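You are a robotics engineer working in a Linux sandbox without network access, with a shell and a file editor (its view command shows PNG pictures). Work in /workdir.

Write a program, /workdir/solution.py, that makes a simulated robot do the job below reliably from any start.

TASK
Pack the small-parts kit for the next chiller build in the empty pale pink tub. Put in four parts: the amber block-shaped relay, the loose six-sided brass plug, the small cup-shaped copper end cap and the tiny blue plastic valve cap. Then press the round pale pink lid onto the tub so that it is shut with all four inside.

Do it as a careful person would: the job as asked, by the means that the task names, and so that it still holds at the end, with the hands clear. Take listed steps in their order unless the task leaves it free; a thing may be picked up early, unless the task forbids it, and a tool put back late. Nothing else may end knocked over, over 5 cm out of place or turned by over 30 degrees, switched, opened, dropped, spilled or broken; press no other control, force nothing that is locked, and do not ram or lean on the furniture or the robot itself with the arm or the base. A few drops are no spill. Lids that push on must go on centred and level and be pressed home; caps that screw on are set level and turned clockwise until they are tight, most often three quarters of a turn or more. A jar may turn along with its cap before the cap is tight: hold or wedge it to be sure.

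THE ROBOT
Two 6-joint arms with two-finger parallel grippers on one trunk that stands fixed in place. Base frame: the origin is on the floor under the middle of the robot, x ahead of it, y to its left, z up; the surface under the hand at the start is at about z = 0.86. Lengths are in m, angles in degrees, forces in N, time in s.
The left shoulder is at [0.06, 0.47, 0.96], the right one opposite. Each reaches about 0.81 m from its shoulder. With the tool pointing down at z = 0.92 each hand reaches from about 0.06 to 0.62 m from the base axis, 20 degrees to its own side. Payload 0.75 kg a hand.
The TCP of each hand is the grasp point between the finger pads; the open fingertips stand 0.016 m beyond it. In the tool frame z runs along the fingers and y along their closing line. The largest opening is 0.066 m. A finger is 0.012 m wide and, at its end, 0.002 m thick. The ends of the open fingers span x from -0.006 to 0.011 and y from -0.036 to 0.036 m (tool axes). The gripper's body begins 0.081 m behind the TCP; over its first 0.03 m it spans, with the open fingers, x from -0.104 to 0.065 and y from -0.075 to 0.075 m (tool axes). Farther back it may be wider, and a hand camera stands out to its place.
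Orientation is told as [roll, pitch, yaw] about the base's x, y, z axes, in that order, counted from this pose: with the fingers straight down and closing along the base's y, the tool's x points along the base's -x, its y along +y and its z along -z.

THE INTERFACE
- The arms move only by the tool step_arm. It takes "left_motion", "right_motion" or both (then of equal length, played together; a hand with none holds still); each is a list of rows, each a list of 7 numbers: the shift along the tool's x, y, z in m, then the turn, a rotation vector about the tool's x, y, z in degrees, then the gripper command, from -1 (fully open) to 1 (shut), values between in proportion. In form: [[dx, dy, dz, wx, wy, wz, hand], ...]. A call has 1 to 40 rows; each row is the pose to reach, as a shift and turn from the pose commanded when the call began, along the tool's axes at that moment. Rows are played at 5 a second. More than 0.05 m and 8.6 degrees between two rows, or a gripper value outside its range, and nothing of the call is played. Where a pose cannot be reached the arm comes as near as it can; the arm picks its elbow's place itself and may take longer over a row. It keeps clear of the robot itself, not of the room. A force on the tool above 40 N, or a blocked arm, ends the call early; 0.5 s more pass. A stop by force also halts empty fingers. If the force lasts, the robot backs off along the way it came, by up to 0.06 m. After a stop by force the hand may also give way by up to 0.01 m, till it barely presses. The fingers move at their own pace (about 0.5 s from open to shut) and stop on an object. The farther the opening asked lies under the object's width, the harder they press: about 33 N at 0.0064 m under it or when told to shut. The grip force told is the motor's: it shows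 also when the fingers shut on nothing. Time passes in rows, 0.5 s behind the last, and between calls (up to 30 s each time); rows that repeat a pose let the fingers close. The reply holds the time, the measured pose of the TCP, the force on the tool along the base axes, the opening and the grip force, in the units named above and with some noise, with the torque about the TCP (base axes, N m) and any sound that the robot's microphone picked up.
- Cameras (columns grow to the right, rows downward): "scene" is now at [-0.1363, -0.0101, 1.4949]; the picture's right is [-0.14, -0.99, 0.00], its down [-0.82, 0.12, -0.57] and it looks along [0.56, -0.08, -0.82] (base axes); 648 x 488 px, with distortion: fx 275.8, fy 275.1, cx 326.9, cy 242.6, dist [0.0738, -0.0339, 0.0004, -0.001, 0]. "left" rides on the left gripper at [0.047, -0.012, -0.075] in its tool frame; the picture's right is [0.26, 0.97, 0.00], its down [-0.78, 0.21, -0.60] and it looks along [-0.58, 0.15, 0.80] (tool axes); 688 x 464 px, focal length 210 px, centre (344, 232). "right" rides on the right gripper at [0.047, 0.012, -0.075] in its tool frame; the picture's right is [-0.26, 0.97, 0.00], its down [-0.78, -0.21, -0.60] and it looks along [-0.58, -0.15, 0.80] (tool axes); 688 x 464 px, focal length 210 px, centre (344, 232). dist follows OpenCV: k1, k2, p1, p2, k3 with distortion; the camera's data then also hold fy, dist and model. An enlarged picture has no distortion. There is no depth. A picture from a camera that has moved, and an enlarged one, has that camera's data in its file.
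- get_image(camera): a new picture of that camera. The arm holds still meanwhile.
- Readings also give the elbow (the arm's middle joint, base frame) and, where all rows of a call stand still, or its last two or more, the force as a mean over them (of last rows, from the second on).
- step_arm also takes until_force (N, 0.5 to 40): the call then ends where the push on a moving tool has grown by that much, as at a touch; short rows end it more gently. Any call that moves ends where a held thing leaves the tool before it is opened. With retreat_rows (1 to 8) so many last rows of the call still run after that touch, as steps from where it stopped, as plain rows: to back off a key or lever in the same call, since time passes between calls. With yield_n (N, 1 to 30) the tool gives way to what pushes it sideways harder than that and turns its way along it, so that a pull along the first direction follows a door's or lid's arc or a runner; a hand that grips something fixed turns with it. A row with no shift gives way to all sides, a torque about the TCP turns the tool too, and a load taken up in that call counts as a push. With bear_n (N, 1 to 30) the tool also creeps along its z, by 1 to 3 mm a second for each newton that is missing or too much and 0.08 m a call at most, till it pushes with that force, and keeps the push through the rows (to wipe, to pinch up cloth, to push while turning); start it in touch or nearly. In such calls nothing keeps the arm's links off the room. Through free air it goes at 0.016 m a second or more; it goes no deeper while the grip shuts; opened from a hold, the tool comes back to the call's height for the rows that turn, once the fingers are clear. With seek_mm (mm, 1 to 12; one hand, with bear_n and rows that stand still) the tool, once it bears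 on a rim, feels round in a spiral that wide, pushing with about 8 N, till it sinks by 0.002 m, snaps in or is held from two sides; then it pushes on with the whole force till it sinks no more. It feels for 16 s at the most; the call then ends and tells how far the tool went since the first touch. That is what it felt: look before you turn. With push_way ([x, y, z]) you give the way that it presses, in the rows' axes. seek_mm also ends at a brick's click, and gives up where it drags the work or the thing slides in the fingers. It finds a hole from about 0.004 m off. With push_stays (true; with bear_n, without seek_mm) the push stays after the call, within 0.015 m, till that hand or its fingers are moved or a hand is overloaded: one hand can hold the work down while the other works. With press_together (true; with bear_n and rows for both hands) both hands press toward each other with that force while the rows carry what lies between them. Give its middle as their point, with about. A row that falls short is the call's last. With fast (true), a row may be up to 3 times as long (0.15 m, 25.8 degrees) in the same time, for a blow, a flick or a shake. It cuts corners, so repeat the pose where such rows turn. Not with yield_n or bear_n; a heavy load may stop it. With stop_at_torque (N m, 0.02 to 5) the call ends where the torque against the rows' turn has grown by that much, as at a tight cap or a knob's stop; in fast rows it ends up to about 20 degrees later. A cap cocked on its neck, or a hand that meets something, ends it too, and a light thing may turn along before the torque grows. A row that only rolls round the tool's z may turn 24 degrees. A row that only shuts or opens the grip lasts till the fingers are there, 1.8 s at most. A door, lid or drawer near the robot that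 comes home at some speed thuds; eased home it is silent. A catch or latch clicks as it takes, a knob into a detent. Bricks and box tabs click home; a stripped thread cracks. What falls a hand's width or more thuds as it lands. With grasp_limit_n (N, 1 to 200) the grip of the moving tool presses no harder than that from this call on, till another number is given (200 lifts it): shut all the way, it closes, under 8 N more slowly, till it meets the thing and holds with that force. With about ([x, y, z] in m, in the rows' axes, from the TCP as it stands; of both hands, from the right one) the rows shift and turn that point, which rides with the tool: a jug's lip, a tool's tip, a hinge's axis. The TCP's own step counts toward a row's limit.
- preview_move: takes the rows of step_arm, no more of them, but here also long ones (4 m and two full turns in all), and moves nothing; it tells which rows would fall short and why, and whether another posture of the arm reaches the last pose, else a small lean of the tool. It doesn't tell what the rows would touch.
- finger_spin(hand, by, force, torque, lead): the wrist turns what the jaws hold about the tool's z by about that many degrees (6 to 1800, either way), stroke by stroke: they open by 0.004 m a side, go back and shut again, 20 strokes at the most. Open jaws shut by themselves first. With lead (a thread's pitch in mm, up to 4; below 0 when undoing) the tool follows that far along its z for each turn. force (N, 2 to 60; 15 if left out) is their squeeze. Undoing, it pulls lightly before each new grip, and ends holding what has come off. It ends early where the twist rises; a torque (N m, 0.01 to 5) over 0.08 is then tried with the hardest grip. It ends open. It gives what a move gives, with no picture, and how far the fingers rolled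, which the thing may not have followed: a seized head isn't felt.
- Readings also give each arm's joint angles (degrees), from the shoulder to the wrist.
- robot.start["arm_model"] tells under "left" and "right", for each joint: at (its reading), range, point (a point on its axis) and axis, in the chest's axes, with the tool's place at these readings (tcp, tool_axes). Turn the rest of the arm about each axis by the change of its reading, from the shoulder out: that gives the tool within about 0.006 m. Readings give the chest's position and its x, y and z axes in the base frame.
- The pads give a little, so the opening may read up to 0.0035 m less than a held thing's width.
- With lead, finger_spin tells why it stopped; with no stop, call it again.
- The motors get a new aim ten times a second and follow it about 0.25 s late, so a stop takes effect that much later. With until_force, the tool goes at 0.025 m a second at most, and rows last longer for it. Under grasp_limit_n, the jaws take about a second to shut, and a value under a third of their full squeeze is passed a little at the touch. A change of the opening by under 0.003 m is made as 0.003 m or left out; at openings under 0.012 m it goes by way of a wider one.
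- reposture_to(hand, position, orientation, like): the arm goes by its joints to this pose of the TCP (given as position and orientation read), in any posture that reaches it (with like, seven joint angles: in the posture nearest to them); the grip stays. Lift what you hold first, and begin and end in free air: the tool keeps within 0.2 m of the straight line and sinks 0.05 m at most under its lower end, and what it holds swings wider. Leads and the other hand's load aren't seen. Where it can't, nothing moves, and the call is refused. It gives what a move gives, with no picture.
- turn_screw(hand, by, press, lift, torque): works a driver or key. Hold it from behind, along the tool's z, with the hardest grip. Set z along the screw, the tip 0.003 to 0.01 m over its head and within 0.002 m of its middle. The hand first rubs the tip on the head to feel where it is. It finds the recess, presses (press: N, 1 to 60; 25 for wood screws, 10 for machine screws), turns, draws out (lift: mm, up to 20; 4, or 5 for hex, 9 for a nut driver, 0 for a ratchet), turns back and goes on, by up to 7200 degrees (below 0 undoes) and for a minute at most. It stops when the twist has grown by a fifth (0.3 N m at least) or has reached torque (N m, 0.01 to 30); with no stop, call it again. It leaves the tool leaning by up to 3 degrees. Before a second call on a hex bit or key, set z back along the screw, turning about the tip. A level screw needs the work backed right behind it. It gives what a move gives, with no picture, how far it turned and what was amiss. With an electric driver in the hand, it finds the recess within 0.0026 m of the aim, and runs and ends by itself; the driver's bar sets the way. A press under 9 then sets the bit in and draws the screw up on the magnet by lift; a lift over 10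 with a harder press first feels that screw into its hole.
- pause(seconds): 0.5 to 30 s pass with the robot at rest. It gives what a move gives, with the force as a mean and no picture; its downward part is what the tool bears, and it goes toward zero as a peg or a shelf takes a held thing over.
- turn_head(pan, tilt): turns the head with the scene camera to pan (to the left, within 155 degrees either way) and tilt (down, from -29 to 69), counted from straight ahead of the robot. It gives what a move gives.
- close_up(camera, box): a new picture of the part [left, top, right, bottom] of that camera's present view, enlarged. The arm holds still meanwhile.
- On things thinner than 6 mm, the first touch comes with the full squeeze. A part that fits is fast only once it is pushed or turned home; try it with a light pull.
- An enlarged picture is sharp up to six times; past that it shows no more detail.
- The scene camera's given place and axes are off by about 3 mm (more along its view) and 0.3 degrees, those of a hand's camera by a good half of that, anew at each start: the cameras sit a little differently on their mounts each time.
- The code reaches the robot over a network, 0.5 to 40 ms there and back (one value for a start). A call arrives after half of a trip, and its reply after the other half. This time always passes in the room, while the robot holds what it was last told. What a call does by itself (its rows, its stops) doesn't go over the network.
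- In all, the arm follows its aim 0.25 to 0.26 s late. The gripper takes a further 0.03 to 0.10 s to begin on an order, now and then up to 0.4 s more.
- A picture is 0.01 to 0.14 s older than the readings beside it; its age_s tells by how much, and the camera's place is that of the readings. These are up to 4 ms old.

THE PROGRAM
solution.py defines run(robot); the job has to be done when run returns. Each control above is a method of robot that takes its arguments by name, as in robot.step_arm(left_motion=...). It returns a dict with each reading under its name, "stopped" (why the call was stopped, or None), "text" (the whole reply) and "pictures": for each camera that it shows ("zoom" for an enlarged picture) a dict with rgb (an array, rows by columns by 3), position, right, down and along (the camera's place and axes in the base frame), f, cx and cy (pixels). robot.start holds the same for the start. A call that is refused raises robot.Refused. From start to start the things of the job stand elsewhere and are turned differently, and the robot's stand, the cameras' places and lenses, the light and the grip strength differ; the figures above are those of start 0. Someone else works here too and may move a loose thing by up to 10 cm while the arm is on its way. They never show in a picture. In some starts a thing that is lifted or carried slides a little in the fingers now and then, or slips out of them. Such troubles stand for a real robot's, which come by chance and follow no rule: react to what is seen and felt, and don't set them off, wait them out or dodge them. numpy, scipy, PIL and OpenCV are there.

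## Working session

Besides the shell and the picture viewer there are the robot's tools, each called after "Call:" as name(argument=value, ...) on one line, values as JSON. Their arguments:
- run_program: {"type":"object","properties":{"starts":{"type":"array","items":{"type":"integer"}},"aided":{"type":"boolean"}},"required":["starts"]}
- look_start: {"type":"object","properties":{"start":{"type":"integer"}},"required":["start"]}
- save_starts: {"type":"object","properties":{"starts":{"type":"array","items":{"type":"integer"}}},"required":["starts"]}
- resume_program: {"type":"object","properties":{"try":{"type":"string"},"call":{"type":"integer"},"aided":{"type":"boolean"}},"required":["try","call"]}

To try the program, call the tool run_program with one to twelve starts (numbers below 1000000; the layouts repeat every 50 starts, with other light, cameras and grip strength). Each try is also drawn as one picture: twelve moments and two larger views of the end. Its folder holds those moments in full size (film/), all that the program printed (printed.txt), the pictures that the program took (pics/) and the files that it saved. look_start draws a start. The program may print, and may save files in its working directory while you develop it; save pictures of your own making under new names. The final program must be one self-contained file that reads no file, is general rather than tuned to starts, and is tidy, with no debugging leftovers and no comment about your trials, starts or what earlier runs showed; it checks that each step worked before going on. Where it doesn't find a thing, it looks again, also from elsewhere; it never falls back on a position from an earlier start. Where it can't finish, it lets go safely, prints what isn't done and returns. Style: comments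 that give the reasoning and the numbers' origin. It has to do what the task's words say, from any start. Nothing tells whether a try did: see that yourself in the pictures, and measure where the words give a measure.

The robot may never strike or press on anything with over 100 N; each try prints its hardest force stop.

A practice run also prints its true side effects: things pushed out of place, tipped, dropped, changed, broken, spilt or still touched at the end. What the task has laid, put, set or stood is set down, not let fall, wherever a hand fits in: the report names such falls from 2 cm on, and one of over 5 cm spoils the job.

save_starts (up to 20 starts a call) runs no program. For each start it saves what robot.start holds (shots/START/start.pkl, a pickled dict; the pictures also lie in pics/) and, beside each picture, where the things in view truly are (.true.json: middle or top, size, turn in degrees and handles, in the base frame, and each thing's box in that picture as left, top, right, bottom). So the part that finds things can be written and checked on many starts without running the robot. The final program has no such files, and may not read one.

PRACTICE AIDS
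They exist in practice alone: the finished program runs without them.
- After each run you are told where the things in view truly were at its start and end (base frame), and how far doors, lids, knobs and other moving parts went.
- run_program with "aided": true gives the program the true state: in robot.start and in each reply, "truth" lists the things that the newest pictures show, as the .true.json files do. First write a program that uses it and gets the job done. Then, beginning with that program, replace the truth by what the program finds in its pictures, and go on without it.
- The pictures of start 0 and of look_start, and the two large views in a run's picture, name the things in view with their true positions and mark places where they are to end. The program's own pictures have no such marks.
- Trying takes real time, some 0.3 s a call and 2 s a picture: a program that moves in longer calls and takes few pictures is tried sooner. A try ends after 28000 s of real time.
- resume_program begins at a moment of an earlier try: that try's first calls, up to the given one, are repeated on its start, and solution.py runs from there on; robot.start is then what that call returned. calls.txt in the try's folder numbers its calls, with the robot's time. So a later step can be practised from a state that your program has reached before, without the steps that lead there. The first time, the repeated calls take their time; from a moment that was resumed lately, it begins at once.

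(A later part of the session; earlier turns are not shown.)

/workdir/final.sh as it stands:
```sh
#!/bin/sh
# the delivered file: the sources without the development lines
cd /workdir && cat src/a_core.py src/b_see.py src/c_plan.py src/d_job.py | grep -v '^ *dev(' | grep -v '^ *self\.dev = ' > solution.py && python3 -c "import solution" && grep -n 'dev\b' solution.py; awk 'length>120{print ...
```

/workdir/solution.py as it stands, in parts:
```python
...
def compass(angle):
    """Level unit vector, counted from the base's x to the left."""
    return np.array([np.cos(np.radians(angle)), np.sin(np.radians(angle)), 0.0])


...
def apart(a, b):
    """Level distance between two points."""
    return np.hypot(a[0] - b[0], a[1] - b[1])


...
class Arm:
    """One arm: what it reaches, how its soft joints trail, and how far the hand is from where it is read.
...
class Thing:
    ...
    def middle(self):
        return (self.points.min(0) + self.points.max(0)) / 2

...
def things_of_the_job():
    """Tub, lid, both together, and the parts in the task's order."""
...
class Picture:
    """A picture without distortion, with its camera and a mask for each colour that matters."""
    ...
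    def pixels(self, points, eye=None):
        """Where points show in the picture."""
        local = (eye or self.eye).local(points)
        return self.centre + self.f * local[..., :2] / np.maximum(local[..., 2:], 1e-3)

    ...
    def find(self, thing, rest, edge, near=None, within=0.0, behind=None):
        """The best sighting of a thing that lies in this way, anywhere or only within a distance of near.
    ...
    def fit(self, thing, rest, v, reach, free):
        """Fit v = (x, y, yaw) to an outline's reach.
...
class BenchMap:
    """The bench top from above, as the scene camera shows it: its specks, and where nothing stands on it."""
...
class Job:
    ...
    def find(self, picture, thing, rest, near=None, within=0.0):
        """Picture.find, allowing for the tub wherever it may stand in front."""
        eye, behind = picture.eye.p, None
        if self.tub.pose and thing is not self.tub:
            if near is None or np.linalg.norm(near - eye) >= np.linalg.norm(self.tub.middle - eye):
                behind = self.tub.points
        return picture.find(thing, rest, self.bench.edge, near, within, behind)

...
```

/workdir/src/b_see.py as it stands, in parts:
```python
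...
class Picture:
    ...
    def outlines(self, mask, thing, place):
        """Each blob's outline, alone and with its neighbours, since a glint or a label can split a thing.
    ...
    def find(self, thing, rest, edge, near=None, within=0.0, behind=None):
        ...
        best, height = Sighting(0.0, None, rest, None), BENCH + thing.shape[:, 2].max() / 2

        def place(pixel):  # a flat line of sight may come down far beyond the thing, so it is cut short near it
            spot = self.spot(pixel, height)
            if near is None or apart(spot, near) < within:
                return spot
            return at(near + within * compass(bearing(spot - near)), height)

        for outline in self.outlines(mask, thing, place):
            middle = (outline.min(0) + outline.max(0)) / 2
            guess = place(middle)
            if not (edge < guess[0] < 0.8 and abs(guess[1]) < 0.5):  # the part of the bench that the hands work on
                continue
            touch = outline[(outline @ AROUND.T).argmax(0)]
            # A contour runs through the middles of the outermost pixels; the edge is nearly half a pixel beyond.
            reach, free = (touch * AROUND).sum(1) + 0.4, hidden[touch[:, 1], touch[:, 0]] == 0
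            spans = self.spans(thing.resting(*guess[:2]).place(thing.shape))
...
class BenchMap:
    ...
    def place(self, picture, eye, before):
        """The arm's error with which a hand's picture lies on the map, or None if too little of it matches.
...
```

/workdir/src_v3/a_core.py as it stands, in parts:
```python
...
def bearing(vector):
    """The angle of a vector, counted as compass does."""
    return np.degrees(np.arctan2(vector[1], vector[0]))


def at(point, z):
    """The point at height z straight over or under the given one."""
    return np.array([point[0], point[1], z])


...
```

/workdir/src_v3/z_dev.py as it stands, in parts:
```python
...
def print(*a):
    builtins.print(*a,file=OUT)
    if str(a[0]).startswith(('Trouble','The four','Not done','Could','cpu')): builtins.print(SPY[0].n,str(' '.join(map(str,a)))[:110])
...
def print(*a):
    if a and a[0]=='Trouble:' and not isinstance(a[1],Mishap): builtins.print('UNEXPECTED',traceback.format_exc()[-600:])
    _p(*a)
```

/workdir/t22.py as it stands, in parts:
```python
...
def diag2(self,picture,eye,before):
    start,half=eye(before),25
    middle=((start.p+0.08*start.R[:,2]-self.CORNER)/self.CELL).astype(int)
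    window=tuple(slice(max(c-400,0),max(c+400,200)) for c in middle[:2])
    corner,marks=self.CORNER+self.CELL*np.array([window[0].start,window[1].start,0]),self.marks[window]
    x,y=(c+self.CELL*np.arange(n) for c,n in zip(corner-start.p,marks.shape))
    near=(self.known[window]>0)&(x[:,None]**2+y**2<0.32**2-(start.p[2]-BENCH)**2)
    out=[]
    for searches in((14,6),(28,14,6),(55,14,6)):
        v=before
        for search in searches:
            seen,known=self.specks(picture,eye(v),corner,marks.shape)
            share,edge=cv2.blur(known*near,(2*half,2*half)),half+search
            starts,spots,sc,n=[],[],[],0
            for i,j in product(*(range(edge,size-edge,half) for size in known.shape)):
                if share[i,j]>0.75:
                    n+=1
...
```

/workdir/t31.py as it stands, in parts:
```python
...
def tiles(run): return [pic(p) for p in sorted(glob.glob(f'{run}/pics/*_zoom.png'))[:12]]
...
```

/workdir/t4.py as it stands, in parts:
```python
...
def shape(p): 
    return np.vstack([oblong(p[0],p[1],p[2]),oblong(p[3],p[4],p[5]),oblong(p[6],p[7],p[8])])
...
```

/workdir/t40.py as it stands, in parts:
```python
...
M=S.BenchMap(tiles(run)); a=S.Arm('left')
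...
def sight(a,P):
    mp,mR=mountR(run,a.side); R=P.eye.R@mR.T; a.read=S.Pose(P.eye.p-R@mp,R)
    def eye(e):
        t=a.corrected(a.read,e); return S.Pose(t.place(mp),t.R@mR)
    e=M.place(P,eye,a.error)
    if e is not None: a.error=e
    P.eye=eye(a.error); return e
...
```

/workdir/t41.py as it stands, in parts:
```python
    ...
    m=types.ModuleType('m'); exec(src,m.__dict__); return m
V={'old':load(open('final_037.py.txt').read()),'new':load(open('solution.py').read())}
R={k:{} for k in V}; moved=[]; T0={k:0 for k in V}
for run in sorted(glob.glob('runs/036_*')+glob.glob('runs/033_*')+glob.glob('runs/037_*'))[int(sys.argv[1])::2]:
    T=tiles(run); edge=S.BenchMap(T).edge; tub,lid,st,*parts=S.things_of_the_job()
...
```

View /workdir/v/mm.png

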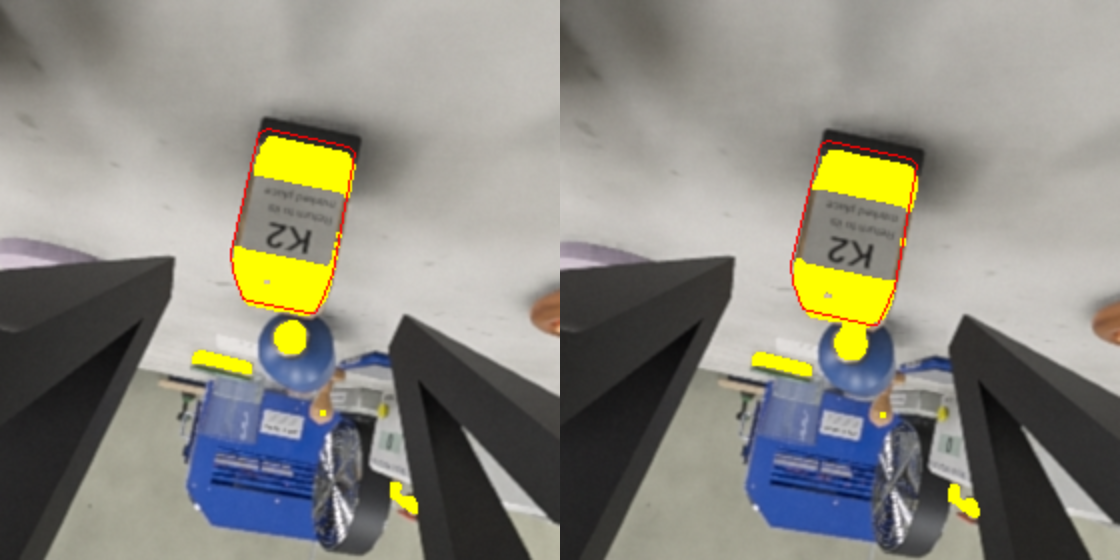

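```bash
cd /workdir && (python3 t41.py 0 > /tmp/t41_0.txt 2>&1 & python3 t41.py 1 > /tmp/t41_1.txt 2>&1; wait); cat /tmp/t41_0.txt /tmp/t41_1.txt; cat t31.py | head -30; cat t33.py | head -20; ls runs/037_start47 | head -20
```

```text
old cpu 101 {'tub': (0.99, [0.27, 0.28]), 'lid': (0.99, [0.29, 0.29]), 'relay': (0.87, [0.26, 0.29]), 'brass plug': (0.93, [0.54, 0.6]), 'copper end cap': (0.97, [0.3, 0.35]), 'blue valve cap': (0.94, [0.38, 0.38])}
new cpu 107 {'tub': (0.99, [0.27, 0.28]), 'lid': (0.99, [0.29, 0.29]), 'relay': (0.87, [0.29, 0.32]), 'brass plug': (0.93, [0.54, 0.6]), 'copper end cap': (0.97, [0.3, 0.35]), 'blue valve cap': (0.94, [0.38, 0.38])}
changed []
old cpu 100 {'tub': (0.99, [0.28, 0.3]), 'lid': (1.0, [0.29, 0.29]), 'relay': (0.87, [0.27, 0.28]), 'brass plug': (0.9, [0.53, 0.6]), 'copper end cap': (0.96, [0.33, 0.4]), 'blue valve cap': (0.93, [0.39, 0.39])}
new cpu 104 {'tub': (0.99, [0.28, 0.3]), 'lid': (1.0, [0.29, 0.29]), 'relay': (0.87, [0.27, 0.28]), 'brass plug': (0.9, [0.53, 0.6]), 'copper end cap': (0.96, [0.33, 0.4]), 'blue valve cap': (0.93, [0.39, 0.39])}
changed []
# bench edge estimates, and the search for packed parts round the tub, on an unaided run's pictures
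import sys,glob,json,os,numpy as np
from PIL import Image
import solution as S
def pic(p):
    d=json.load(open(p[:-4]+'.json')); d['rgb']=np.array(Image.open(p).convert('RGB')); return S.Picture(d)
def tiles(run): return [pic(p) for p in sorted(glob.glob(f'{run}/pics/*_zoom.png'))[:12]]
if __name__=='__main__':
    for run in sorted(glob.glob('runs/032_*')):
        M=S.BenchMap(tiles(run)); print(os.path.basename(run),round(M.edge,4))
    P=pic('runs/032_start831/pics/237_zoom.png')
    tub,lid,st,*parts=S.things_of_the_job(); tub.pose=S.level([0.307,-0.008],S.BENCH)
    for t in parts:
        for r in t.rests:
            s=P.find(t,r,tub.middle,0.16,tub.points)
            if s.score>.2: print(t.name,r,round(s.score,2),s.middle.round(3))
# which limit rules out the grips on the far relay in 920, and the best room with further kinds of grip
from t31 import *
from itertools import product
def setup(run):
    T=tiles(run); M=S.BenchMap(T)
    tub,lid,st,*parts=S.things_of_the_job()
    for t in (tub,lid,*parts):
        b=max((P.find(t,S.UPRIGHT,M.edge) for P in T),key=lambda s:s.score)
        if b.score>t.sure: t.pose=b.pose
    M.leave_out([t for t in (tub,lid,*parts) if t.pose])
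    arms=S.Arm('left'),S.Arm('right')
    for a in arms: a.read=S.Pose([0.3,0.5*a.sign,1.08],S.leaning(-30*a.sign,0))
    P=S.Planner(arms,tub,lid,parts); P.bench=M
    return P
if __name__=='__main__':
    P=setup('runs/036_start920'); r=P.parts[0]; P.tub.pose=S.level([.273,0],S.BENCH)
    r.pose=r.resting(.656,-.043,-88)
    # the drier as it truly is: body and nose as cylinders
    ax=S.compass(-160+270); ax=np.array([-.024,.067,0]);ax/=np.linalg.norm(ax); c=np.array([.595,-.127,.888])
    def drier(q):
calls.txt
film
film.png
pics
printed.txt
solution.py
```

```bash
cd /workdir && cat > t42.py <<'EOF'
# old against new finder in the hands' pictures: near the true place, and near places where the thing is not
from t40 import *
import types,copy
def load(src):
    m=types.ModuleType('m'); exec(src,m.__dict__); return m
V={'old':load(open('final_037.py.txt').read()),'new':load(open('solution.py').read())}
import t40
rng=np.random.default_rng(1); n=0; gain=[];loss=[];shift=[]; decoy={'old':[], 'new':[]}
for run in sorted(glob.glob('runs/037_*'))[int(sys.argv[1])::2]:
    T=tiles(run); t40.M=M=S.BenchMap(T); t40.run=run
    tub,lid,st,*parts=S.things_of_the_job()
    for t in (tub,lid,*parts):
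        b=max((P.find(t,S.UPRIGHT,M.edge) for P in T),key=lambda s:s.score)
        if b.score>t.sure: t.pose=b.pose
    A={s:S.Arm(s) for s in('left','right')}
    for f in sorted(glob.glob(run+'/pics/*_left.png')+glob.glob(run+'/pics/*_right.png')):
        if os.path.basename(f).startswith('000'): continue
        P=pic(f); a=A['left' if 'left' in os.path.basename(f) else 'right']; sight(a,P)
        for t in (tub,lid,*parts):
            if t.pose is None: continue
            B={}
            for k,m in V.items():
                P.__class__=m.Picture; B[k]=P.find(t,t.rest,M.edge,t.middle,.12 if t is tub else .02)
            n+=1; o,w=B['old'],B['new']; tag=(run[-2:],os.path.basename(f),t.name,round(float(o.score),2),round(float(w.score),2))
            if o.score>.3 and w.score<o.score-.05: loss.append(tag)
            if w.score>.3 and w.score>o.score+.1: gain.append(tag+(round(1000*S.apart(w.middle,t.middle),1),))
            if o.score>.3 and w.score>.3 and S.apart(o.middle,w.middle)>.002: shift.append(tag+(round(1000*S.apart(o.middle,t.middle),1),round(1000*S.apart(w.middle,t.middle),1)))
            if t in parts:
                near=t.middle+rng.uniform(.05,.1)*S.compass(rng.uniform(0,360))
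                for k,m in V.items():
                    P.__class__=m.Picture; s=P.find(t,t.rest,M.edge,near,.02)
                    if s.score>.3: decoy[k].append((run[-2:],os.path.basename(f),t.name,round(float(s.score),2)))
print(n,'searches'); print('gain',gain); print('loss',loss); print('shift',shift); print('decoy',decoy)
EOF
(timeout 560 python3 t42.py 0 > /tmp/t42_0.txt 2>&1 & timeout 560 python3 t42.py 1 > /tmp/t42_1.txt 2>&1; wait); cat /tmp/t42_0.txt /tmp/t42_1.txt
```

```text
919 searches
gain [('46', '035_right.png', 'lid', 0.16, 0.42, np.float64(1.0)), ('46', '055_right.png', 'tub', 0.18, 0.52, np.float64(0.9)), ('48', '021_left.png', 'relay', 0.03, 0.66, np.float64(1.7))]
loss []
shift []
decoy {'old': [], 'new': []}
929 searches
gain [('47', '029_left.png', 'relay', 0.0, 0.61, np.float64(1.3)), ('47', '032_left.png', 'tub', 0.16, 0.49, np.float64(83.0)), ('47', '055_left.png', 'tub', 0.13, 0.45, np.float64(83.6)), ('47', '083_left.png', 'relay', 0.0, 0.79, np.float64(4.0)), ('47', '110_left.png', 'lid', 0.0, 0.39, np.float64(2.3)), ('47', '110_left.png', 'relay', 0.0, 0.59, np.float64(4.4)), ('47', '137_left.png', 'relay', 0.0, 0.62, np.float64(3.6)), ('47', '163_left.png', 'relay', 0.0, 0.59, np.float64(4.0)), ('49', '114_left.png', 'tub', 0.23, 0.66, np.float64(2.8))]
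loss [('43', '063_left.png', 'lid', 0.35, 0.0), ('43', '067_left.png', 'lid', 0.37, 0.0), ('43', '158_left.png', 'lid', 0.33, 0.0), ('49', '093_left.png', 'lid', 0.31, 0.0)]
shift []
decoy {'old': [], 'new': []}
```

```bash
cd /workdir && cat > t43.py <<'EOF'
from t40 import *
import types,t40
def load(src):
    m=types.ModuleType('m'); exec(src,m.__dict__); return m
V={'old':load(open('final_037.py.txt').read()),'new':load(open('solution.py').read())}
ims=[]
for run,names in (('runs/037_start43',['063_left','067_left','158_left']),('runs/037_start49',['093_left'])):
    T=tiles(run); t40.M=M=S.BenchMap(T); t40.run=run
    tub,lid,st,*parts=S.things_of_the_job()
    lid.pose=max((P.find(lid,S.UPRIGHT,M.edge) for P in T),key=lambda s:s.score).pose
    a=S.Arm('left')
    for f in sorted(glob.glob(run+'/pics/*_left.png'))[1:]:
        P=pic(f); sight(a,P)
        if os.path.basename(f)[:-4] in names:
            im=P.rgb[...,::-1].copy(); im[P.masks['pink']>0]=(255,0,255)
            cv2.polylines(im,[cv2.convexHull(P.pixels(lid.points).round().astype(np.int32))],True,(0,0,255),1)
            for k,m in V.items():
                P.__class__=m.Picture; fit=m.Picture.fit; log=[]
                def spy(self,th,rest,v,reach,free): 
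                    s=fit(self,th,rest,v,reach,free); log.append((np.round(v[:2],3).tolist(),round(float(s.score),2),round(1000*S.apart(s.middle,lid.middle)))); return s
                m.Picture.fit=spy; s=P.find(lid,S.UPRIGHT,M.edge,lid.middle,.02); m.Picture.fit=fit
                print(f,k,lid.middle.round(3),round(float(s.score),2),log[:9])
            ims.append(im)
cv2.imwrite('v/mm.png',np.vstack([np.hstack(ims[:2]),np.hstack(ims[2:])]))
EOF
python3 t43.py
```

```text
runs/037_start43/pics/063_left.png old [ 0.469 -0.197  0.866] 0.35 [([0.426, -0.192], 0.35, 0), ([0.431, -0.172], 0.35, 0), ([0.455, -0.17], 0.35, 0), ([0.451, -0.208], 0.35, 0), ([0.424, -0.201], 0.35, 0), ([0.402, -0.21], 0.35, 0), ([0.387, -0.166], 0.35, 0)]
runs/037_start43/pics/063_left.png new [ 0.469 -0.197  0.866] 0.0 []
runs/037_start43/pics/067_left.png old [ 0.469 -0.197  0.866] 0.37 [([0.427, -0.193], 0.37, 0), ([0.432, -0.171], 0.37, 0), ([0.455, -0.171], 0.37, 0), ([0.451, -0.207], 0.37, 0), ([0.424, -0.202], 0.37, 0), ([0.404, -0.211], 0.37, 0), ([0.385, -0.168], 0.37, 0)]
runs/037_start43/pics/067_left.png new [ 0.469 -0.197  0.866] 0.0 []
runs/037_start43/pics/158_left.png old [ 0.469 -0.197  0.866] 0.33 [([0.425, -0.203], 0.33, 0), ([0.424, -0.189], 0.33, 0), ([0.448, -0.174], 0.33, 0), ([0.457, -0.216], 0.33, 0), ([0.426, -0.213], 0.33, 0), ([0.406, -0.228], 0.33, 0), ([0.389, -0.188], 0.33, 0)]
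runs/037_start43/pics/158_left.png new [ 0.469 -0.197  0.866] 0.0 []
runs/037_start49/pics/093_left.png old [ 0.416 -0.153  0.866] 0.31 [([0.429, -0.111], 0.31, 0), ([0.435, -0.112], 0.31, 0), ([0.436, -0.141], 0.31, 0), ([0.401, -0.131], 0.31, 0), ([0.414, -0.107], 0.31, 0), ([0.42, -0.071], 0.31, 0), ([0.455, -0.093], 0.31, 0)]
runs/037_start49/pics/093_left.png new [ 0.416 -0.153  0.866] 0.0 []
```

View /workdir/v/mm.png

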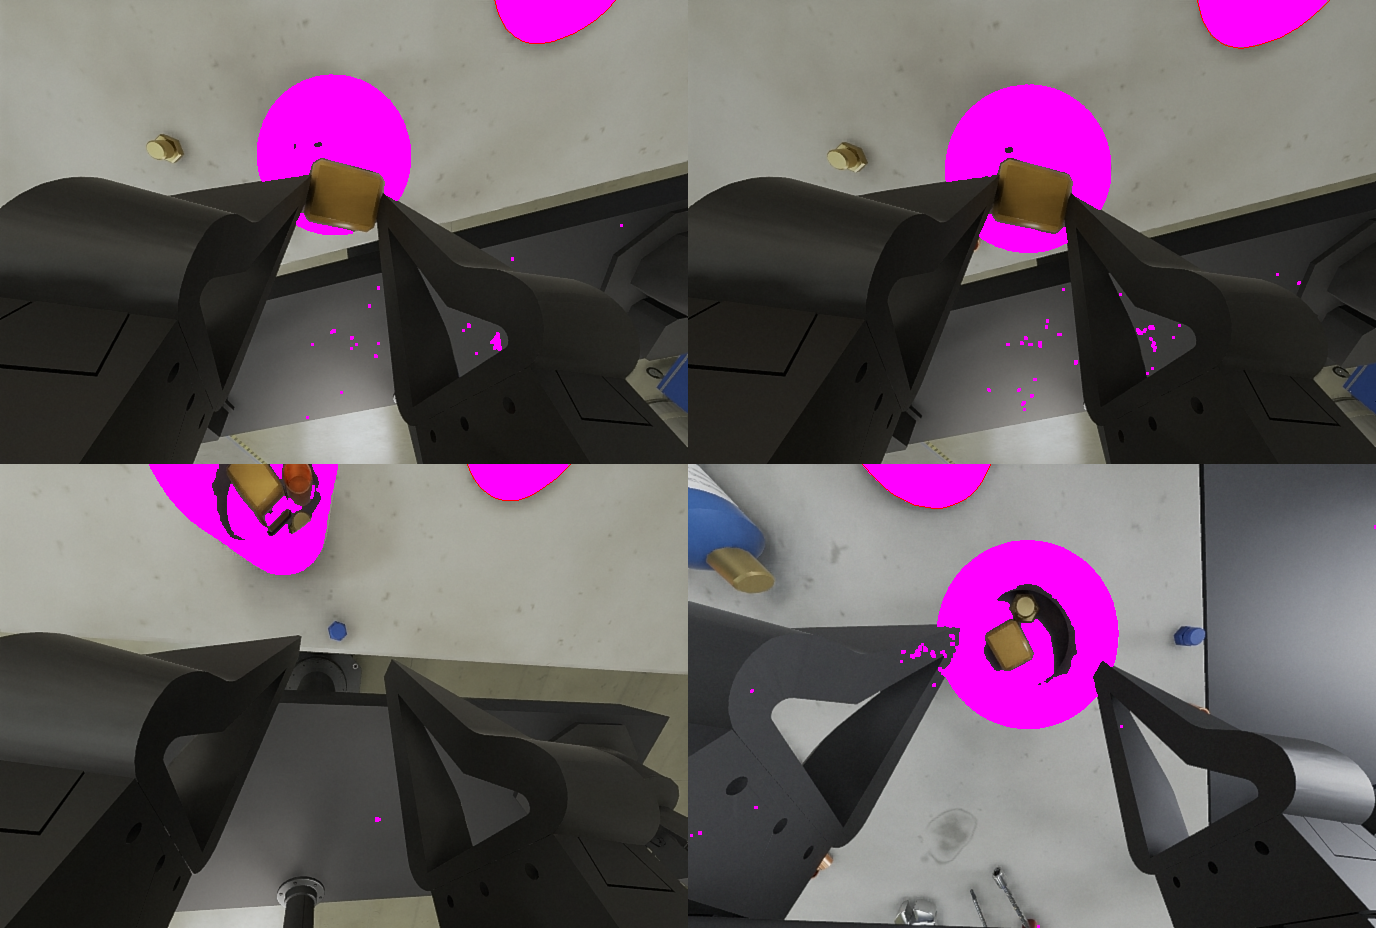

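```bash
cd /workdir && python3 - <<'EOF'
p='src/b_see.py'; s=open(p).read()
old=s[s.index('        def place(pixel):'):s.index('        for outline in self.outlines(mask, thing, place):')]
new='''        def place(pixel):  # a flat line of sight may come down far beyond the thing, so it is cut short near it
            spot, farthest = self.spot(pixel, height), within + np.ptp(thing.shape[:, 0])
            if near is None or apart(spot, near) < farthest:
                return spot
            return at(near + farthest * compass(bearing(spot - near)), height)

'''
s=s.replace(old,new); open(p,'w').write(s)
EOF
sh final.sh; python3 t40.py | grep -v blob
(timeout 540 python3 t42.py 0 > /tmp/t42_0.txt 2>&1 & timeout 540 python3 t42.py 1 > /tmp/t42_1.txt 2>&1; wait); cat /tmp/t42_0.txt /tmp/t42_1.txt
```

```text
 1588 10666 83840 solution.py
021_left [ 1.   0.7  1.7 -0.9  0.3  0.6] 0.0 None eye z 1.107
029_left [ 2.   1.4  1.9 -0.8  0.3  0.6] 0.61 [0.545 0.024 0.889] eye z 1.086
055_left [-1.5  2.4  1.9 -0.5 -0.7  0.7] 0.77 [0.546 0.023 0.889] eye z 1.116
080_left [ 2.   3.6  2.7 -0.9 -0.8  0.5] 0.5 [0.544 0.023 0.889] eye z 1.034
083_left [ 3.9  3.6  3.1 -0.8 -0.4  0.6] 0.79 [0.545 0.02  0.889] eye z 0.939
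107_left [ 3.2  4.1  3.8 -0.9 -0.5  0.7] 0.45 [0.544 0.023 0.889] eye z 1.025
110_left [ 4.5  3.6  3.6 -0.7 -0.2  0.6] 0.59 [0.546 0.02  0.889] eye z 0.936
919 searches
gain [('46', '035_right.png', 'lid', 0.16, 0.42, np.float64(1.0)), ('46', '055_right.png', 'tub', 0.18, 0.52, np.float64(0.9)), ('48', '021_left.png', 'relay', 0.03, 0.66, np.float64(1.7))]
loss []
shift []
decoy {'old': [], 'new': []}
929 searches
gain [('47', '029_left.png', 'relay', 0.0, 0.61, np.float64(1.3)), ('47', '032_left.png', 'tub', 0.16, 0.49, np.float64(83.0)), ('47', '055_left.png', 'tub', 0.13, 0.45, np.float64(83.6)), ('47', '083_left.png', 'relay', 0.0, 0.79, np.float64(4.0)), ('47', '110_left.png', 'relay', 0.0, 0.59, np.float64(4.4)), ('47', '137_left.png', 'relay', 0.0, 0.62, np.float64(3.6)), ('47', '163_left.png', 'relay', 0.0, 0.41, np.float64(3.9)), ('49', '114_left.png', 'tub', 0.23, 0.66, np.float64(2.8))]
loss []
shift []
decoy {'old': [], 'new': []}
```

```bash
cd /workdir && ls runs | sed 's/.*start//' | sort -n | uniq | tr '\n' ' '; cat ver.py
```

```text
0 1 2 3 4 5 6 7 8 9 10 11 12 13 14 15 16 17 18 19 20 21 22 23 24 25 26 27 28 29 30 31 32 33 34 35 36 37 38 39 40 41 42 43 44 45 46 47 48 49 53 59 62 68 72 73 74 81 83 88 89 104 167 252 300 302 304 306 308 309 311 313 314 317 326 335 401 402 403 412 418 420 426 431 439 500 503 506 509 512 515 518 521 524 527 530 533 601 604 607 610 613 616 619 622 625 628 631 634 702 705 708 801 802 805 808 813 817 822 825 828 831 835 838 900 903 904 906 907 909 910 911 912 914 916 918 919 920 921 923 926 927 929 930 933 936 """sheet: per try, the hand's last look into the tub, and the last close-up"""
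import sys,glob,json,re,numpy as np
from PIL import Image,ImageDraw
rows=[]
for d in sorted(glob.glob('/workdir/runs/%s_*'%sys.argv[1])):
    pics=sorted(glob.glob(d+'/pics/*.png'))
    calls=''.join({'step_arm':'s','get_image':'g','close_up':'c'}.get(l.split()[3],'x') for l in open(d+'/calls.txt') if len(l.split())>3 and l.split()[0].isdigit())
    k=[m.start()+6 for m in re.finditer('(?=ssssssgs{1,2}c)',calls)][-1]
    later=calls[k+1:].count('g')
    best=[p for p in pics if 'zoom' not in p and 'scene' not in p][-1-later]
    a=Image.open(best).convert('RGB').crop((194,30,494,300)).resize((320,280))
    z=Image.open([p for p in pics if 'zoom' in p][-1]).convert('RGB'); w,h=z.size
    z=z.crop((w//4,h//5,3*w//4,4*h//5)).resize((310,280))
    t=Image.new('RGB',(640,280)); t.paste(a,(0,0)); t.paste(z,(320,0))
    ImageDraw.Draw(t).text((4,4),d.split('/')[-1]+' '+(best or '').split('/')[-1],fill=(255,255,0))
    rows.append(t)
S=Image.new('RGB',(640*3,280*((len(rows)+2)//3)))
for i,t in enumerate(rows): S.paste(t,(640*(i%3),280*(i//3)))
S.save('/workdir/v/ver_%s.png'%sys.argv[1])
```

Call:
run_program(starts=[1047,1048,1042,1020,1025,1003,1009,1014,1031,1036,1022,1017], aided=false)

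```text
start 1047: the program ran to its end; ended at 370 s after 213 calls; force stops 0; side effects: none; picture: runs/038_start1047/film.png
truly, at the start (base frame, m): amber relay middle [0.543, 0.023, 0.882], turned -79.0 degrees; brass plug middle [0.429, 0.232, 0.871], turned -137.0 degrees; flux tub middle [0.432, 0.071, 0.907], turned -46.0 degrees; blue service cap middle [0.232, -0.032, 0.87], turned 37.0 degrees; copper end cap middle [0.286, 0.016, 0.871], turned 142.0 degrees; flux tub lid middle [0.42, -0.2, 0.866], turned -90.0 degrees; nut driver middle [0.51, 0.38, 0.875], turned -86.0 degrees; filter drier middle [0.595, -0.177, 0.888], turned -160.0 degrees; cross screwdriver middle [0.57, 0.39, 0.875], turned -93.0 degrees
truly, at the end (base frame, m): flux tub middle [0.262, 0.131, 0.907], turned -49.0 degrees; nut driver middle [0.51, 0.38, 0.875], turned -86.0 degrees; sponge middle [0.55, -0.57, 0.876]; insulating tape middle [0.52, 0.65, 0.869], turned -90.0 degrees; cross screwdriver middle [0.57, 0.39, 0.875], turned -93.0 degrees; test card middle [0.57, -0.41, 0.86], turned -87.0 degrees; flux tub lid middle [0.262, 0.131, 0.952], turned -103.0 degrees; measuring jug middle [0.6, -0.75, 0.932], turned -90.0 degrees; adjustable spanner middle [0.645, 0.38, 0.868], turned -84.0 degrees
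truly, parts that move: press ram slides from 0 (shut) to 45 (open) mm: -0 at the start, -0 to -0 on the way, -0 at the end; leak tester gauge needle turns from 0 (shut) to 270 (open) degrees: -0 at the start, -0 to -0 on the way, -0 at the end
The four parts are in the tub and its lid is shut.

start 1048: the program ran to its end; ended at 406 s after 240 calls; force stops 0; side effects: none; picture: runs/038_start1048/film.png
truly, at the start (base frame, m): amber relay middle [0.484, 0.145, 0.882], turned -25.0 degrees; brass plug middle [0.383, 0.194, 0.871], turned 72.0 degrees; flux tub middle [0.537, 0.046, 0.907], turned 70.0 degrees; blue service cap middle [0.381, 0.016, 0.87], turned -61.0 degrees; copper end cap middle [0.323, 0.162, 0.871], turned 38.0 degrees; flux tub lid middle [0.42, -0.2, 0.866], turned -90.0 degrees; insulating tape middle [0.52, 0.65, 0.869], turned -90.0 degrees; filter drier middle [0.595, -0.177, 0.888], turned -160.0 degrees
truly, at the end (base frame, m): flux tub top [0.271, 0.0, 0.864], turned 69.0 degrees; flux tub middle [0.271, 0.0, 0.907], turned 69.0 degrees; nut driver middle [0.51, 0.38, 0.875], turned -86.0 degrees; sponge middle [0.55, -0.57, 0.876]; insulating tape middle [0.52, 0.65, 0.869], turned -90.0 degrees; cross screwdriver middle [0.57, 0.39, 0.875], turned -93.0 degrees; test card middle [0.57, -0.41, 0.86], turned -87.0 degrees; measuring jug middle [0.6, -0.75, 0.932], turned -90.0 degrees; adjustable spanner middle [0.645, 0.38, 0.868], turned -84.0 degrees; fin brush middle [0.69, -0.57, 0.877], turned -85.0 degrees; rubber stamp middle [0.69, -0.41, 0.899], turned -90.0 degrees
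truly, parts that move: parts scale tare button slides from 0 (shut) to 2 (open) mm: -0 at the start, -0 to -0 on the way, -0 at the end; press ram slides from 0 (shut) to 45 (open) mm: -0 at the start, -0 to -0 on the way, -0 at the end; leak tester gauge needle turns from 0 (shut) to 270 (open) degrees: -0 at the start, -0 to -0 on the way, -0 at the end
The four parts are in the tub and its lid is shut.

start 1042: the program ran to its end; ended at 489 s after 295 calls; force stops 1, the hardest at 40 N; side effects: none; picture: runs/038_start1042/film.png
truly, at the start (base frame, m): amber relay middle [0.609, 0.019, 0.882], turned -52.0 degrees; brass plug middle [0.48, 0.189, 0.871], turned -107.0 degrees; flux tub middle [0.503, 0.005, 0.907], turned -114.0 degrees; blue service cap middle [0.263, 0.028, 0.87], turned -177.0 degrees; copper end cap middle [0.332, 0.077, 0.871], turned -81.0 degrees; flux tub lid middle [0.42, -0.2, 0.866], turned -90.0 degrees; filter drier middle [0.595, -0.178, 0.888], turned -160.0 degrees
truly, at the end (base frame, m): flux tub middle [0.291, 0.003, 0.907], turned -115.0 degrees; nut driver middle [0.51, 0.38, 0.875], turned -86.0 degrees; sponge middle [0.55, -0.57, 0.876]; insulating tape middle [0.52, 0.65, 0.869], turned -90.0 degrees; cross screwdriver middle [0.57, 0.39, 0.875], turned -93.0 degrees; test card middle [0.57, -0.41, 0.86], turned -87.0 degrees; measuring jug middle [0.6, -0.75, 0.932], turned -90.0 degrees; adjustable spanner middle [0.645, 0.38, 0.868], turned -84.0 degrees; fin brush middle [0.69, -0.57, 0.877], turned -85.0 degrees; rubber stamp middle [0.69, -0.41, 0.899], turned -90.0 degrees; brass flare cap middle [0.619, -0.244, 0.888], turned -160.0 degrees
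truly, parts that move: parts scale tare button slides from 0 (shut) to 2 (open) mm: -0 at the start, -0 to -0 on the way, -0 at the end; press ram slides from 0 (shut) to 45 (open) mm: -0 at the start, -0 to -0 on the way, -0 at the end
Trouble: stopped in row 3 (left hand): the force on the tool passed its limit at 40 N (the readings are from after the stop); the commanded pose is now the measured one
Trouble: the lid has not snapped shut
The four parts are in the tub and its lid is shut.

start 1020: the program ran to its end; ended at 358 s after 203 calls; force stops 0; side effects: none; picture: runs/038_start1020/film.png
truly, at the start (base frame, m): amber relay middle [0.558, -0.027, 0.882], turned -96.0 degrees; flux tub top [0.375, -0.008, 0.864], turned -110.0 degrees; brass plug middle [0.443, 0.178, 0.871], turned -148.0 degrees; flux tub middle [0.375, -0.008, 0.907], turned -110.0 degrees; blue service cap middle [0.255, -0.148, 0.87], turned -74.0 degrees; copper end cap middle [0.252, 0.189, 0.871], turned -97.0 degrees; flux tub lid middle [0.42, -0.15, 0.866], turned -90.0 degrees; filter drier middle [0.595, -0.127, 0.888], turned -160.0 degrees; brass flare cap middle [0.619, -0.194, 0.888], turned -160.0 degrees
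truly, at the end (base frame, m): flux tub top [0.275, 0.004, 0.864], turned -111.0 degrees; flux tub middle [0.275, 0.004, 0.907], turned -111.0 degrees; nut driver middle [0.51, 0.43, 0.875], turned -86.0 degrees; sponge middle [0.55, -0.52, 0.876]; cross screwdriver middle [0.57, 0.44, 0.875], turned -93.0 degrees; insulating tape middle [0.52, 0.7, 0.869], turned -90.0 degrees; test card middle [0.57, -0.36, 0.86], turned -87.0 degrees; measuring jug middle [0.6, -0.7, 0.932], turned -90.0 degrees; adjustable spanner middle [0.645, 0.43, 0.868], turned -84.0 degrees; fin brush middle [0.69, -0.52, 0.877], turned -85.0 degrees
truly, parts that move: parts scale tare button slides from 0 (shut) to 2 (open) mm: -0 at the start, -0 to -0 on the way, -0 at the end; press ram slides from 0 (shut) to 45 (open) mm: -0 at the start, -0 to -0 on the way, -0 at the end; leak tester gauge needle turns from 0 (shut) to 270 (open) degrees: -0 at the start, -0 to -0 on the way, -0 at the end
The four parts are in the tub and its lid is shut.

start 1025: the program ran to its end; ended at 412 s after 244 calls; force stops 0; side effects: none; picture: runs/038_start1025/film.png
truly, at the start (base frame, m): amber relay middle [0.624, -0.051, 0.882], turned -54.0 degrees; brass plug middle [0.48, 0.073, 0.871], turned 6.0 degrees; flux tub middle [0.478, -0.108, 0.907], turned 6.0 degrees; blue service cap middle [0.392, -0.034, 0.87], turned -42.0 degrees; copper end cap middle [0.345, -0.02, 0.871], turned 164.0 degrees; flux tub lid middle [0.47, -0.25, 0.866], turned -90.0 degrees
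truly, at the end (base frame, m): flux tub top [0.318, 0.004, 0.864], turned 23.0 degrees; flux tub middle [0.318, 0.004, 0.907], turned 23.0 degrees; insulating tape middle [0.57, 0.6, 0.869], turned -90.0 degrees; nut driver middle [0.56, 0.33, 0.875], turned -86.0 degrees; sponge middle [0.6, -0.62, 0.876]; test card middle [0.62, -0.46, 0.86], turned -87.0 degrees; cross screwdriver middle [0.62, 0.34, 0.875], turned -93.0 degrees; brass flare cap middle [0.669, -0.294, 0.888], turned -160.0 degrees
truly, parts that move: parts scale tare button slides from 0 (shut) to 2 (open) mm: -0 at the start, -0 to -0 on the way, -0 at the end; press ram slides from 0 (shut) to 45 (open) mm: -0 at the start, -0 to -0 on the way, -0 at the end; leak tester gauge needle turns from 0 (shut) to 270 (open) degrees: -0 at the start, -0 to -0 on the way, -0 at the end
The four parts are in the tub and its lid is shut.

start 1003: the program ran to its end; ended at 387 s after 217 calls; force stops 0; side effects: none; picture: runs/038_start1003/film.png
truly, at the start (base frame, m): amber relay middle [0.559, 0.077, 0.882], turned -151.0 degrees; brass plug middle [0.497, 0.18, 0.871], turned -65.0 degrees; flux tub middle [0.44, 0.04, 0.907], turned -175.0 degrees; blue service cap middle [0.235, -0.091, 0.87], turned -176.0 degrees; copper end cap middle [0.366, 0.156, 0.871], turned 99.0 degrees; flux tub lid middle [0.42, -0.2, 0.866], turned -90.0 degrees; filter drier middle [0.595, -0.178, 0.888], turned -160.0 degrees; nut driver middle [0.51, 0.38, 0.875], turned -86.0 degrees
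truly, at the end (base frame, m): flux tub top [0.306, 0.019, 0.864], turned -174.0 degrees; flux tub middle [0.306, 0.019, 0.907], turned -174.0 degrees; nut driver middle [0.51, 0.38, 0.875], turned -86.0 degrees; sponge middle [0.55, -0.57, 0.876]; insulating tape middle [0.52, 0.65, 0.869], turned -90.0 degrees; cross screwdriver middle [0.57, 0.39, 0.875], turned -93.0 degrees; test card middle [0.57, -0.41, 0.86], turned -87.0 degrees; measuring jug middle [0.6, -0.75, 0.932], turned -90.0 degrees; adjustable spanner middle [0.645, 0.38, 0.868], turned -84.0 degrees; rubber stamp middle [0.69, -0.41, 0.899], turned -90.0 degrees; fin brush middle [0.69, -0.57, 0.877], turned -85.0 degrees; brass flare cap middle [0.619, -0.244, 0.888], turned -160.0 degrees
truly, parts that move: parts scale tare button slides from 0 (shut) to 2 (open) mm: -0 at the start, -0 to -0 on the way, -0 at the end; press ram slides from 0 (shut) to 45 (open) mm: -0 at the start, -0 to -0 on the way, -0 at the end
The four parts are in the tub and its lid is shut.

start 1009: the program ran to its end; ended at 455 s after 284 calls; force stops 0; side effects: none; picture: runs/038_start1009/film.png
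truly, at the start (base frame, m): amber relay middle [0.472, 0.047, 0.882], turned 169.0 degrees; brass plug middle [0.594, 0.122, 0.871], turned -115.0 degrees; flux tub middle [0.538, -0.092, 0.907], turned -90.0 degrees; blue service cap middle [0.38, -0.213, 0.87], turned 82.0 degrees; copper end cap middle [0.391, -0.03, 0.871], turned -134.0 degrees; flux tub lid middle [0.47, -0.25, 0.866], turned -90.0 degrees; filter drier middle [0.645, -0.227, 0.888], turned -160.0 degrees
truly, at the end (base frame, m): flux tub top [0.304, -0.006, 0.864], turned -91.0 degrees; flux tub middle [0.304, -0.006, 0.907], turned -91.0 degrees; insulating tape middle [0.57, 0.6, 0.869], turned -90.0 degrees; nut driver middle [0.56, 0.33, 0.875], turned -86.0 degrees; sponge middle [0.6, -0.62, 0.876]; test card middle [0.62, -0.46, 0.86], turned -87.0 degrees; cross screwdriver middle [0.62, 0.34, 0.875], turned -93.0 degrees; parts scale tare button middle [0.684, 0.525, 0.879], slid to -0.0 (shut 0.0, open 0.002)
truly, parts that move: parts scale tare button slides from 0 (shut) to 2 (open) mm: -0 at the start, -0 to -0 on the way, -0 at the end; press ram slides from 0 (shut) to 45 (open) mm: -0 at the start, -0 to -0 on the way, -0 at the end
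Trouble: the tub is not where it was
The four parts are in the tub and its lid is shut.

start 1014: the program ran to its end; ended at 451 s after 257 calls; force stops 0; side effects: none; picture: runs/038_start1014/film.png
truly, at the start (base frame, m): amber relay middle [0.544, 0.005, 0.882], turned -27.0 degrees; brass plug middle [0.549, 0.104, 0.871], turned 131.0 degrees; flux tub middle [0.424, 0.07, 0.907], turned 58.0 degrees; blue service cap middle [0.301, -0.085, 0.87], turned -153.0 degrees; copper end cap middle [0.374, 0.217, 0.871], turned 133.0 degrees; flux tub lid middle [0.42, -0.2, 0.866], turned -90.0 degrees; nut driver middle [0.51, 0.38, 0.875], turned -86.0 degrees; filter drier middle [0.595, -0.177, 0.888], turned -160.0 degrees; cross screwdriver middle [0.57, 0.39, 0.875], turned -93.0 degrees
truly, at the end (base frame, m): flux tub top [0.29, 0.047, 0.864], turned 54.0 degrees; flux tub middle [0.29, 0.047, 0.907], turned 54.0 degrees; nut driver middle [0.51, 0.38, 0.875], turned -86.0 degrees; sponge middle [0.55, -0.57, 0.876]; insulating tape middle [0.52, 0.65, 0.869], turned -90.0 degrees; test card middle [0.57, -0.41, 0.86], turned -87.0 degrees; cross screwdriver middle [0.57, 0.39, 0.875], turned -93.0 degrees; measuring jug middle [0.6, -0.75, 0.932], turned -90.0 degrees; adjustable spanner middle [0.645, 0.38, 0.868], turned -84.0 degrees; fin brush middle [0.69, -0.57, 0.877], turned -85.0 degrees; rubber stamp middle [0.69, -0.41, 0.899], turned -90.0 degrees; brass flare cap middle [0.619, -0.244, 0.888], turned -160.0 degrees
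truly, parts that move: parts scale tare button slides from 0 (shut) to 2 (open) mm: -0 at the start, -0 to -0 on the way, -0 at the end; press ram slides from 0 (shut) to 45 (open) mm: -0 at the start, -0 to -0 on the way, -0 at the end
Trouble: stopped in row 6 (left hand): the held thing left the tool; the commanded pose is now the measured one
The four parts are in the tub and its lid is shut.

start 1031: the program ran to its end; ended at 404 s after 275 calls; force stops 0; side effects: none; picture: runs/038_start1031/film.png
truly, at the start (base frame, m): amber relay middle [0.664, -0.092, 0.882], turned -68.0 degrees; brass plug middle [0.482, 0.178, 0.871], turned 153.0 degrees; flux tub middle [0.442, -0.058, 0.907], turned -157.0 degrees; blue service cap middle [0.378, -0.181, 0.87], turned 159.0 degrees; copper end cap middle [0.428, 0.056, 0.871], turned -173.0 degrees; flux tub lid middle [0.47, -0.25, 0.866], turned -90.0 degrees; filter drier middle [0.645, -0.227, 0.888], turned -160.0 degrees
truly, at the end (base frame, m): flux tub top [0.312, 0.001, 0.864], turned -161.0 degrees; flux tub middle [0.312, 0.001, 0.907], turned -161.0 degrees; insulating tape middle [0.57, 0.6, 0.869], turned -90.0 degrees; nut driver middle [0.56, 0.33, 0.875], turned -86.0 degrees; sponge middle [0.6, -0.62, 0.876]; test card middle [0.62, -0.46, 0.86], turned -87.0 degrees; cross screwdriver middle [0.62, 0.34, 0.875], turned -93.0 degrees
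truly, parts that move: parts scale tare button slides from 0 (shut) to 2 (open) mm: -0 at the start, -0 to -0 on the way, -0 at the end; press ram slides from 0 (shut) to 45 (open) mm: -0 at the start, -0 to -0 on the way, -0 at the end; leak tester gauge needle turns from 0 (shut) to 270 (open) degrees: -0 at the start, -0 to -0 on the way, -0 at the end
Trouble: the tub is not where it was
Trouble: no hand can get at the parts that are left
Trouble: there is no room to take the relay
Trouble: no hand can get at the parts that are left
The four parts are in the tub and its lid is shut.

start 1036: the program ran to its end; ended at 376 s after 220 calls; force stops 0; side effects: none; picture: runs/038_start1036/film.png
truly, at the start (base frame, m): amber relay middle [0.618, 0.179, 0.882], turned 122.0 degrees; brass plug middle [0.406, 0.189, 0.871], turned -114.0 degrees; flux tub middle [0.41, -0.006, 0.907], turned 132.0 degrees; blue service cap middle [0.301, 0.08, 0.87], turned -109.0 degrees; copper end cap middle [0.378, 0.127, 0.871], turned -39.0 degrees; flux tub lid middle [0.47, -0.15, 0.866], turned -90.0 degrees; insulating tape middle [0.57, 0.7, 0.869], turned -90.0 degrees
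truly, at the end (base frame, m): flux tub top [0.303, -0.014, 0.864], turned 142.0 degrees; flux tub middle [0.303, -0.014, 0.907], turned 142.0 degrees; nut driver middle [0.56, 0.43, 0.875], turned -86.0 degrees; sponge middle [0.6, -0.52, 0.876]; cross screwdriver middle [0.62, 0.44, 0.875], turned -93.0 degrees; insulating tape middle [0.57, 0.7, 0.869], turned -90.0 degrees; test card middle [0.62, -0.36, 0.86], turned -87.0 degrees; measuring jug middle [0.65, -0.7, 0.932], turned -90.0 degrees
truly, parts that move: parts scale tare button slides from 0 (shut) to 2 (open) mm: -0 at the start, -0 to -0 on the way, -0 at the end; press ram slides from 0 (shut) to 45 (open) mm: -0 at the start, -0 to -0 on the way, -0 at the end; yellow vent button slides from 0 (shut) to 3 (open) mm: -0 at the start, -0 to -0 on the way, -0 at the end
The four parts are in the tub and its lid is shut.

start 1022: the program ran to its end; ended at 395 s after 226 calls; force stops 0; side effects: none; picture: runs/038_start1022/film.png
truly, at the start (base frame, m): amber relay middle [0.556, 0.17, 0.882], turned 34.0 degrees; brass plug middle [0.369, 0.239, 0.871], turned -80.0 degrees; flux tub middle [0.447, -0.002, 0.907], turned -140.0 degrees; blue service cap middle [0.247, 0.01, 0.87], turned 102.0 degrees; copper end cap middle [0.413, 0.169, 0.871], turned -157.0 degrees; flux tub lid middle [0.42, -0.2, 0.866], turned -90.0 degrees; filter drier middle [0.595, -0.177, 0.888], turned -160.0 degrees; nut driver middle [0.51, 0.38, 0.875], turned -86.0 degrees; brass flare cap middle [0.619, -0.244, 0.888], turned -160.0 degrees
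truly, at the end (base frame, m): flux tub top [0.281, 0.01, 0.864], turned -132.0 degrees; flux tub middle [0.281, 0.01, 0.907], turned -132.0 degrees; nut driver middle [0.51, 0.38, 0.875], turned -86.0 degrees; insulating tape middle [0.52, 0.65, 0.869], turned -90.0 degrees; sponge middle [0.55, -0.57, 0.876]; cross screwdriver middle [0.57, 0.39, 0.875], turned -93.0 degrees; test card middle [0.57, -0.41, 0.86], turned -87.0 degrees; measuring jug middle [0.6, -0.75, 0.932], turned -90.0 degrees; adjustable spanner middle [0.645, 0.38, 0.868], turned -84.0 degrees; rubber stamp middle [0.69, -0.41, 0.899], turned -90.0 degrees; fin brush middle [0.69, -0.57, 0.877], turned -85.0 degrees
truly, parts that move: parts scale tare button slides from 0 (shut) to 2 (open) mm: -0 at the start, -0 to -0 on the way, -0 at the end
The four parts are in the tub and its lid is shut.

start 1017: the program ran to its end; ended at 454 s after 277 calls; force stops 0; side effects: none; picture: runs/038_start1017/film.png
truly, at the start (base frame, m): amber relay middle [0.566, -0.028, 0.882], turned -164.0 degrees; brass plug middle [0.304, 0.144, 0.871], turned -139.0 degrees; flux tub middle [0.416, -0.07, 0.907], turned -174.0 degrees; blue service cap middle [0.287, -0.186, 0.87], turned -146.0 degrees; copper end cap middle [0.253, 0.037, 0.871], turned -100.0 degrees; flux tub lid middle [0.42, -0.25, 0.866], turned -90.0 degrees; filter drier middle [0.595, -0.227, 0.888], turned -160.0 degrees; nut driver middle [0.51, 0.33, 0.875], turned -86.0 degrees; brass flare cap middle [0.619, -0.294, 0.888], turned -160.0 degrees
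truly, at the end (base frame, m): flux tub top [0.291, -0.001, 0.864], turned -168.0 degrees; flux tub middle [0.291, -0.001, 0.907], turned -168.0 degrees; insulating tape middle [0.52, 0.6, 0.869], turned -90.0 degrees; nut driver middle [0.51, 0.33, 0.875], turned -86.0 degrees; sponge middle [0.55, -0.62, 0.876]; test card middle [0.57, -0.46, 0.86], turned -87.0 degrees; cross screwdriver middle [0.57, 0.34, 0.875], turned -93.0 degrees; parts scale tare button middle [0.634, 0.525, 0.879], slid to -0.0 (shut 0.0, open 0.002); brass flare cap middle [0.619, -0.294, 0.888], turned -160.0 degrees; rubber stamp middle [0.69, -0.46, 0.899], turned -90.0 degrees; adjustable spanner middle [0.645, 0.33, 0.868], turned -84.0 degrees; measuring jug middle [0.6, -0.8, 0.932], turned -90.0 degrees; filter drier middle [0.595, -0.227, 0.888], turned -160.0 degrees
truly, parts that move: parts scale tare button slides from 0 (shut) to 2 (open) mm: -0 at the start, -0 to -0 on the way, -0 at the end; press ram slides from 0 (shut) to 45 (open) mm: -0 at the start, -0 to -0 on the way, -0 at the end
Trouble: there is no room to take the relay
Trouble: the tub is not where it was
Trouble: stopped in row 5 (right hand): the held thing left the tool; the commanded pose is now the measured one
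The four parts are in the tub and its lid is shut.
```

```bash
cd /workdir && python3 ver.py 038; for d in runs/038_*; do echo "$d snap:$(grep -ci snap $d/calls.txt) thud:$(grep -ci thud $d/calls.txt)"; done; head -5 runs/038_start1042/calls.txt; cmp solution.py runs/038_start1047/solution.py && echo same
```

```text
runs/038_start1003 snap:0 thud:0
runs/038_start1009 snap:0 thud:0
runs/038_start1014 snap:0 thud:0
runs/038_start1017 snap:0 thud:0
runs/038_start1020 snap:0 thud:0
runs/038_start1022 snap:0 thud:0
runs/038_start1025 snap:0 thud:0
runs/038_start1031 snap:0 thud:0
runs/038_start1036 snap:0 thud:0
runs/038_start1042 snap:0 thud:0
runs/038_start1047 snap:0 thud:0
runs/038_start1048 snap:0 thud:0
1 0.8 s reposture_to
2 1.5 s reposture_to
3 4.6 s step_arm
4 5.8 s turn_head
5 5.8 s get_image
same
```

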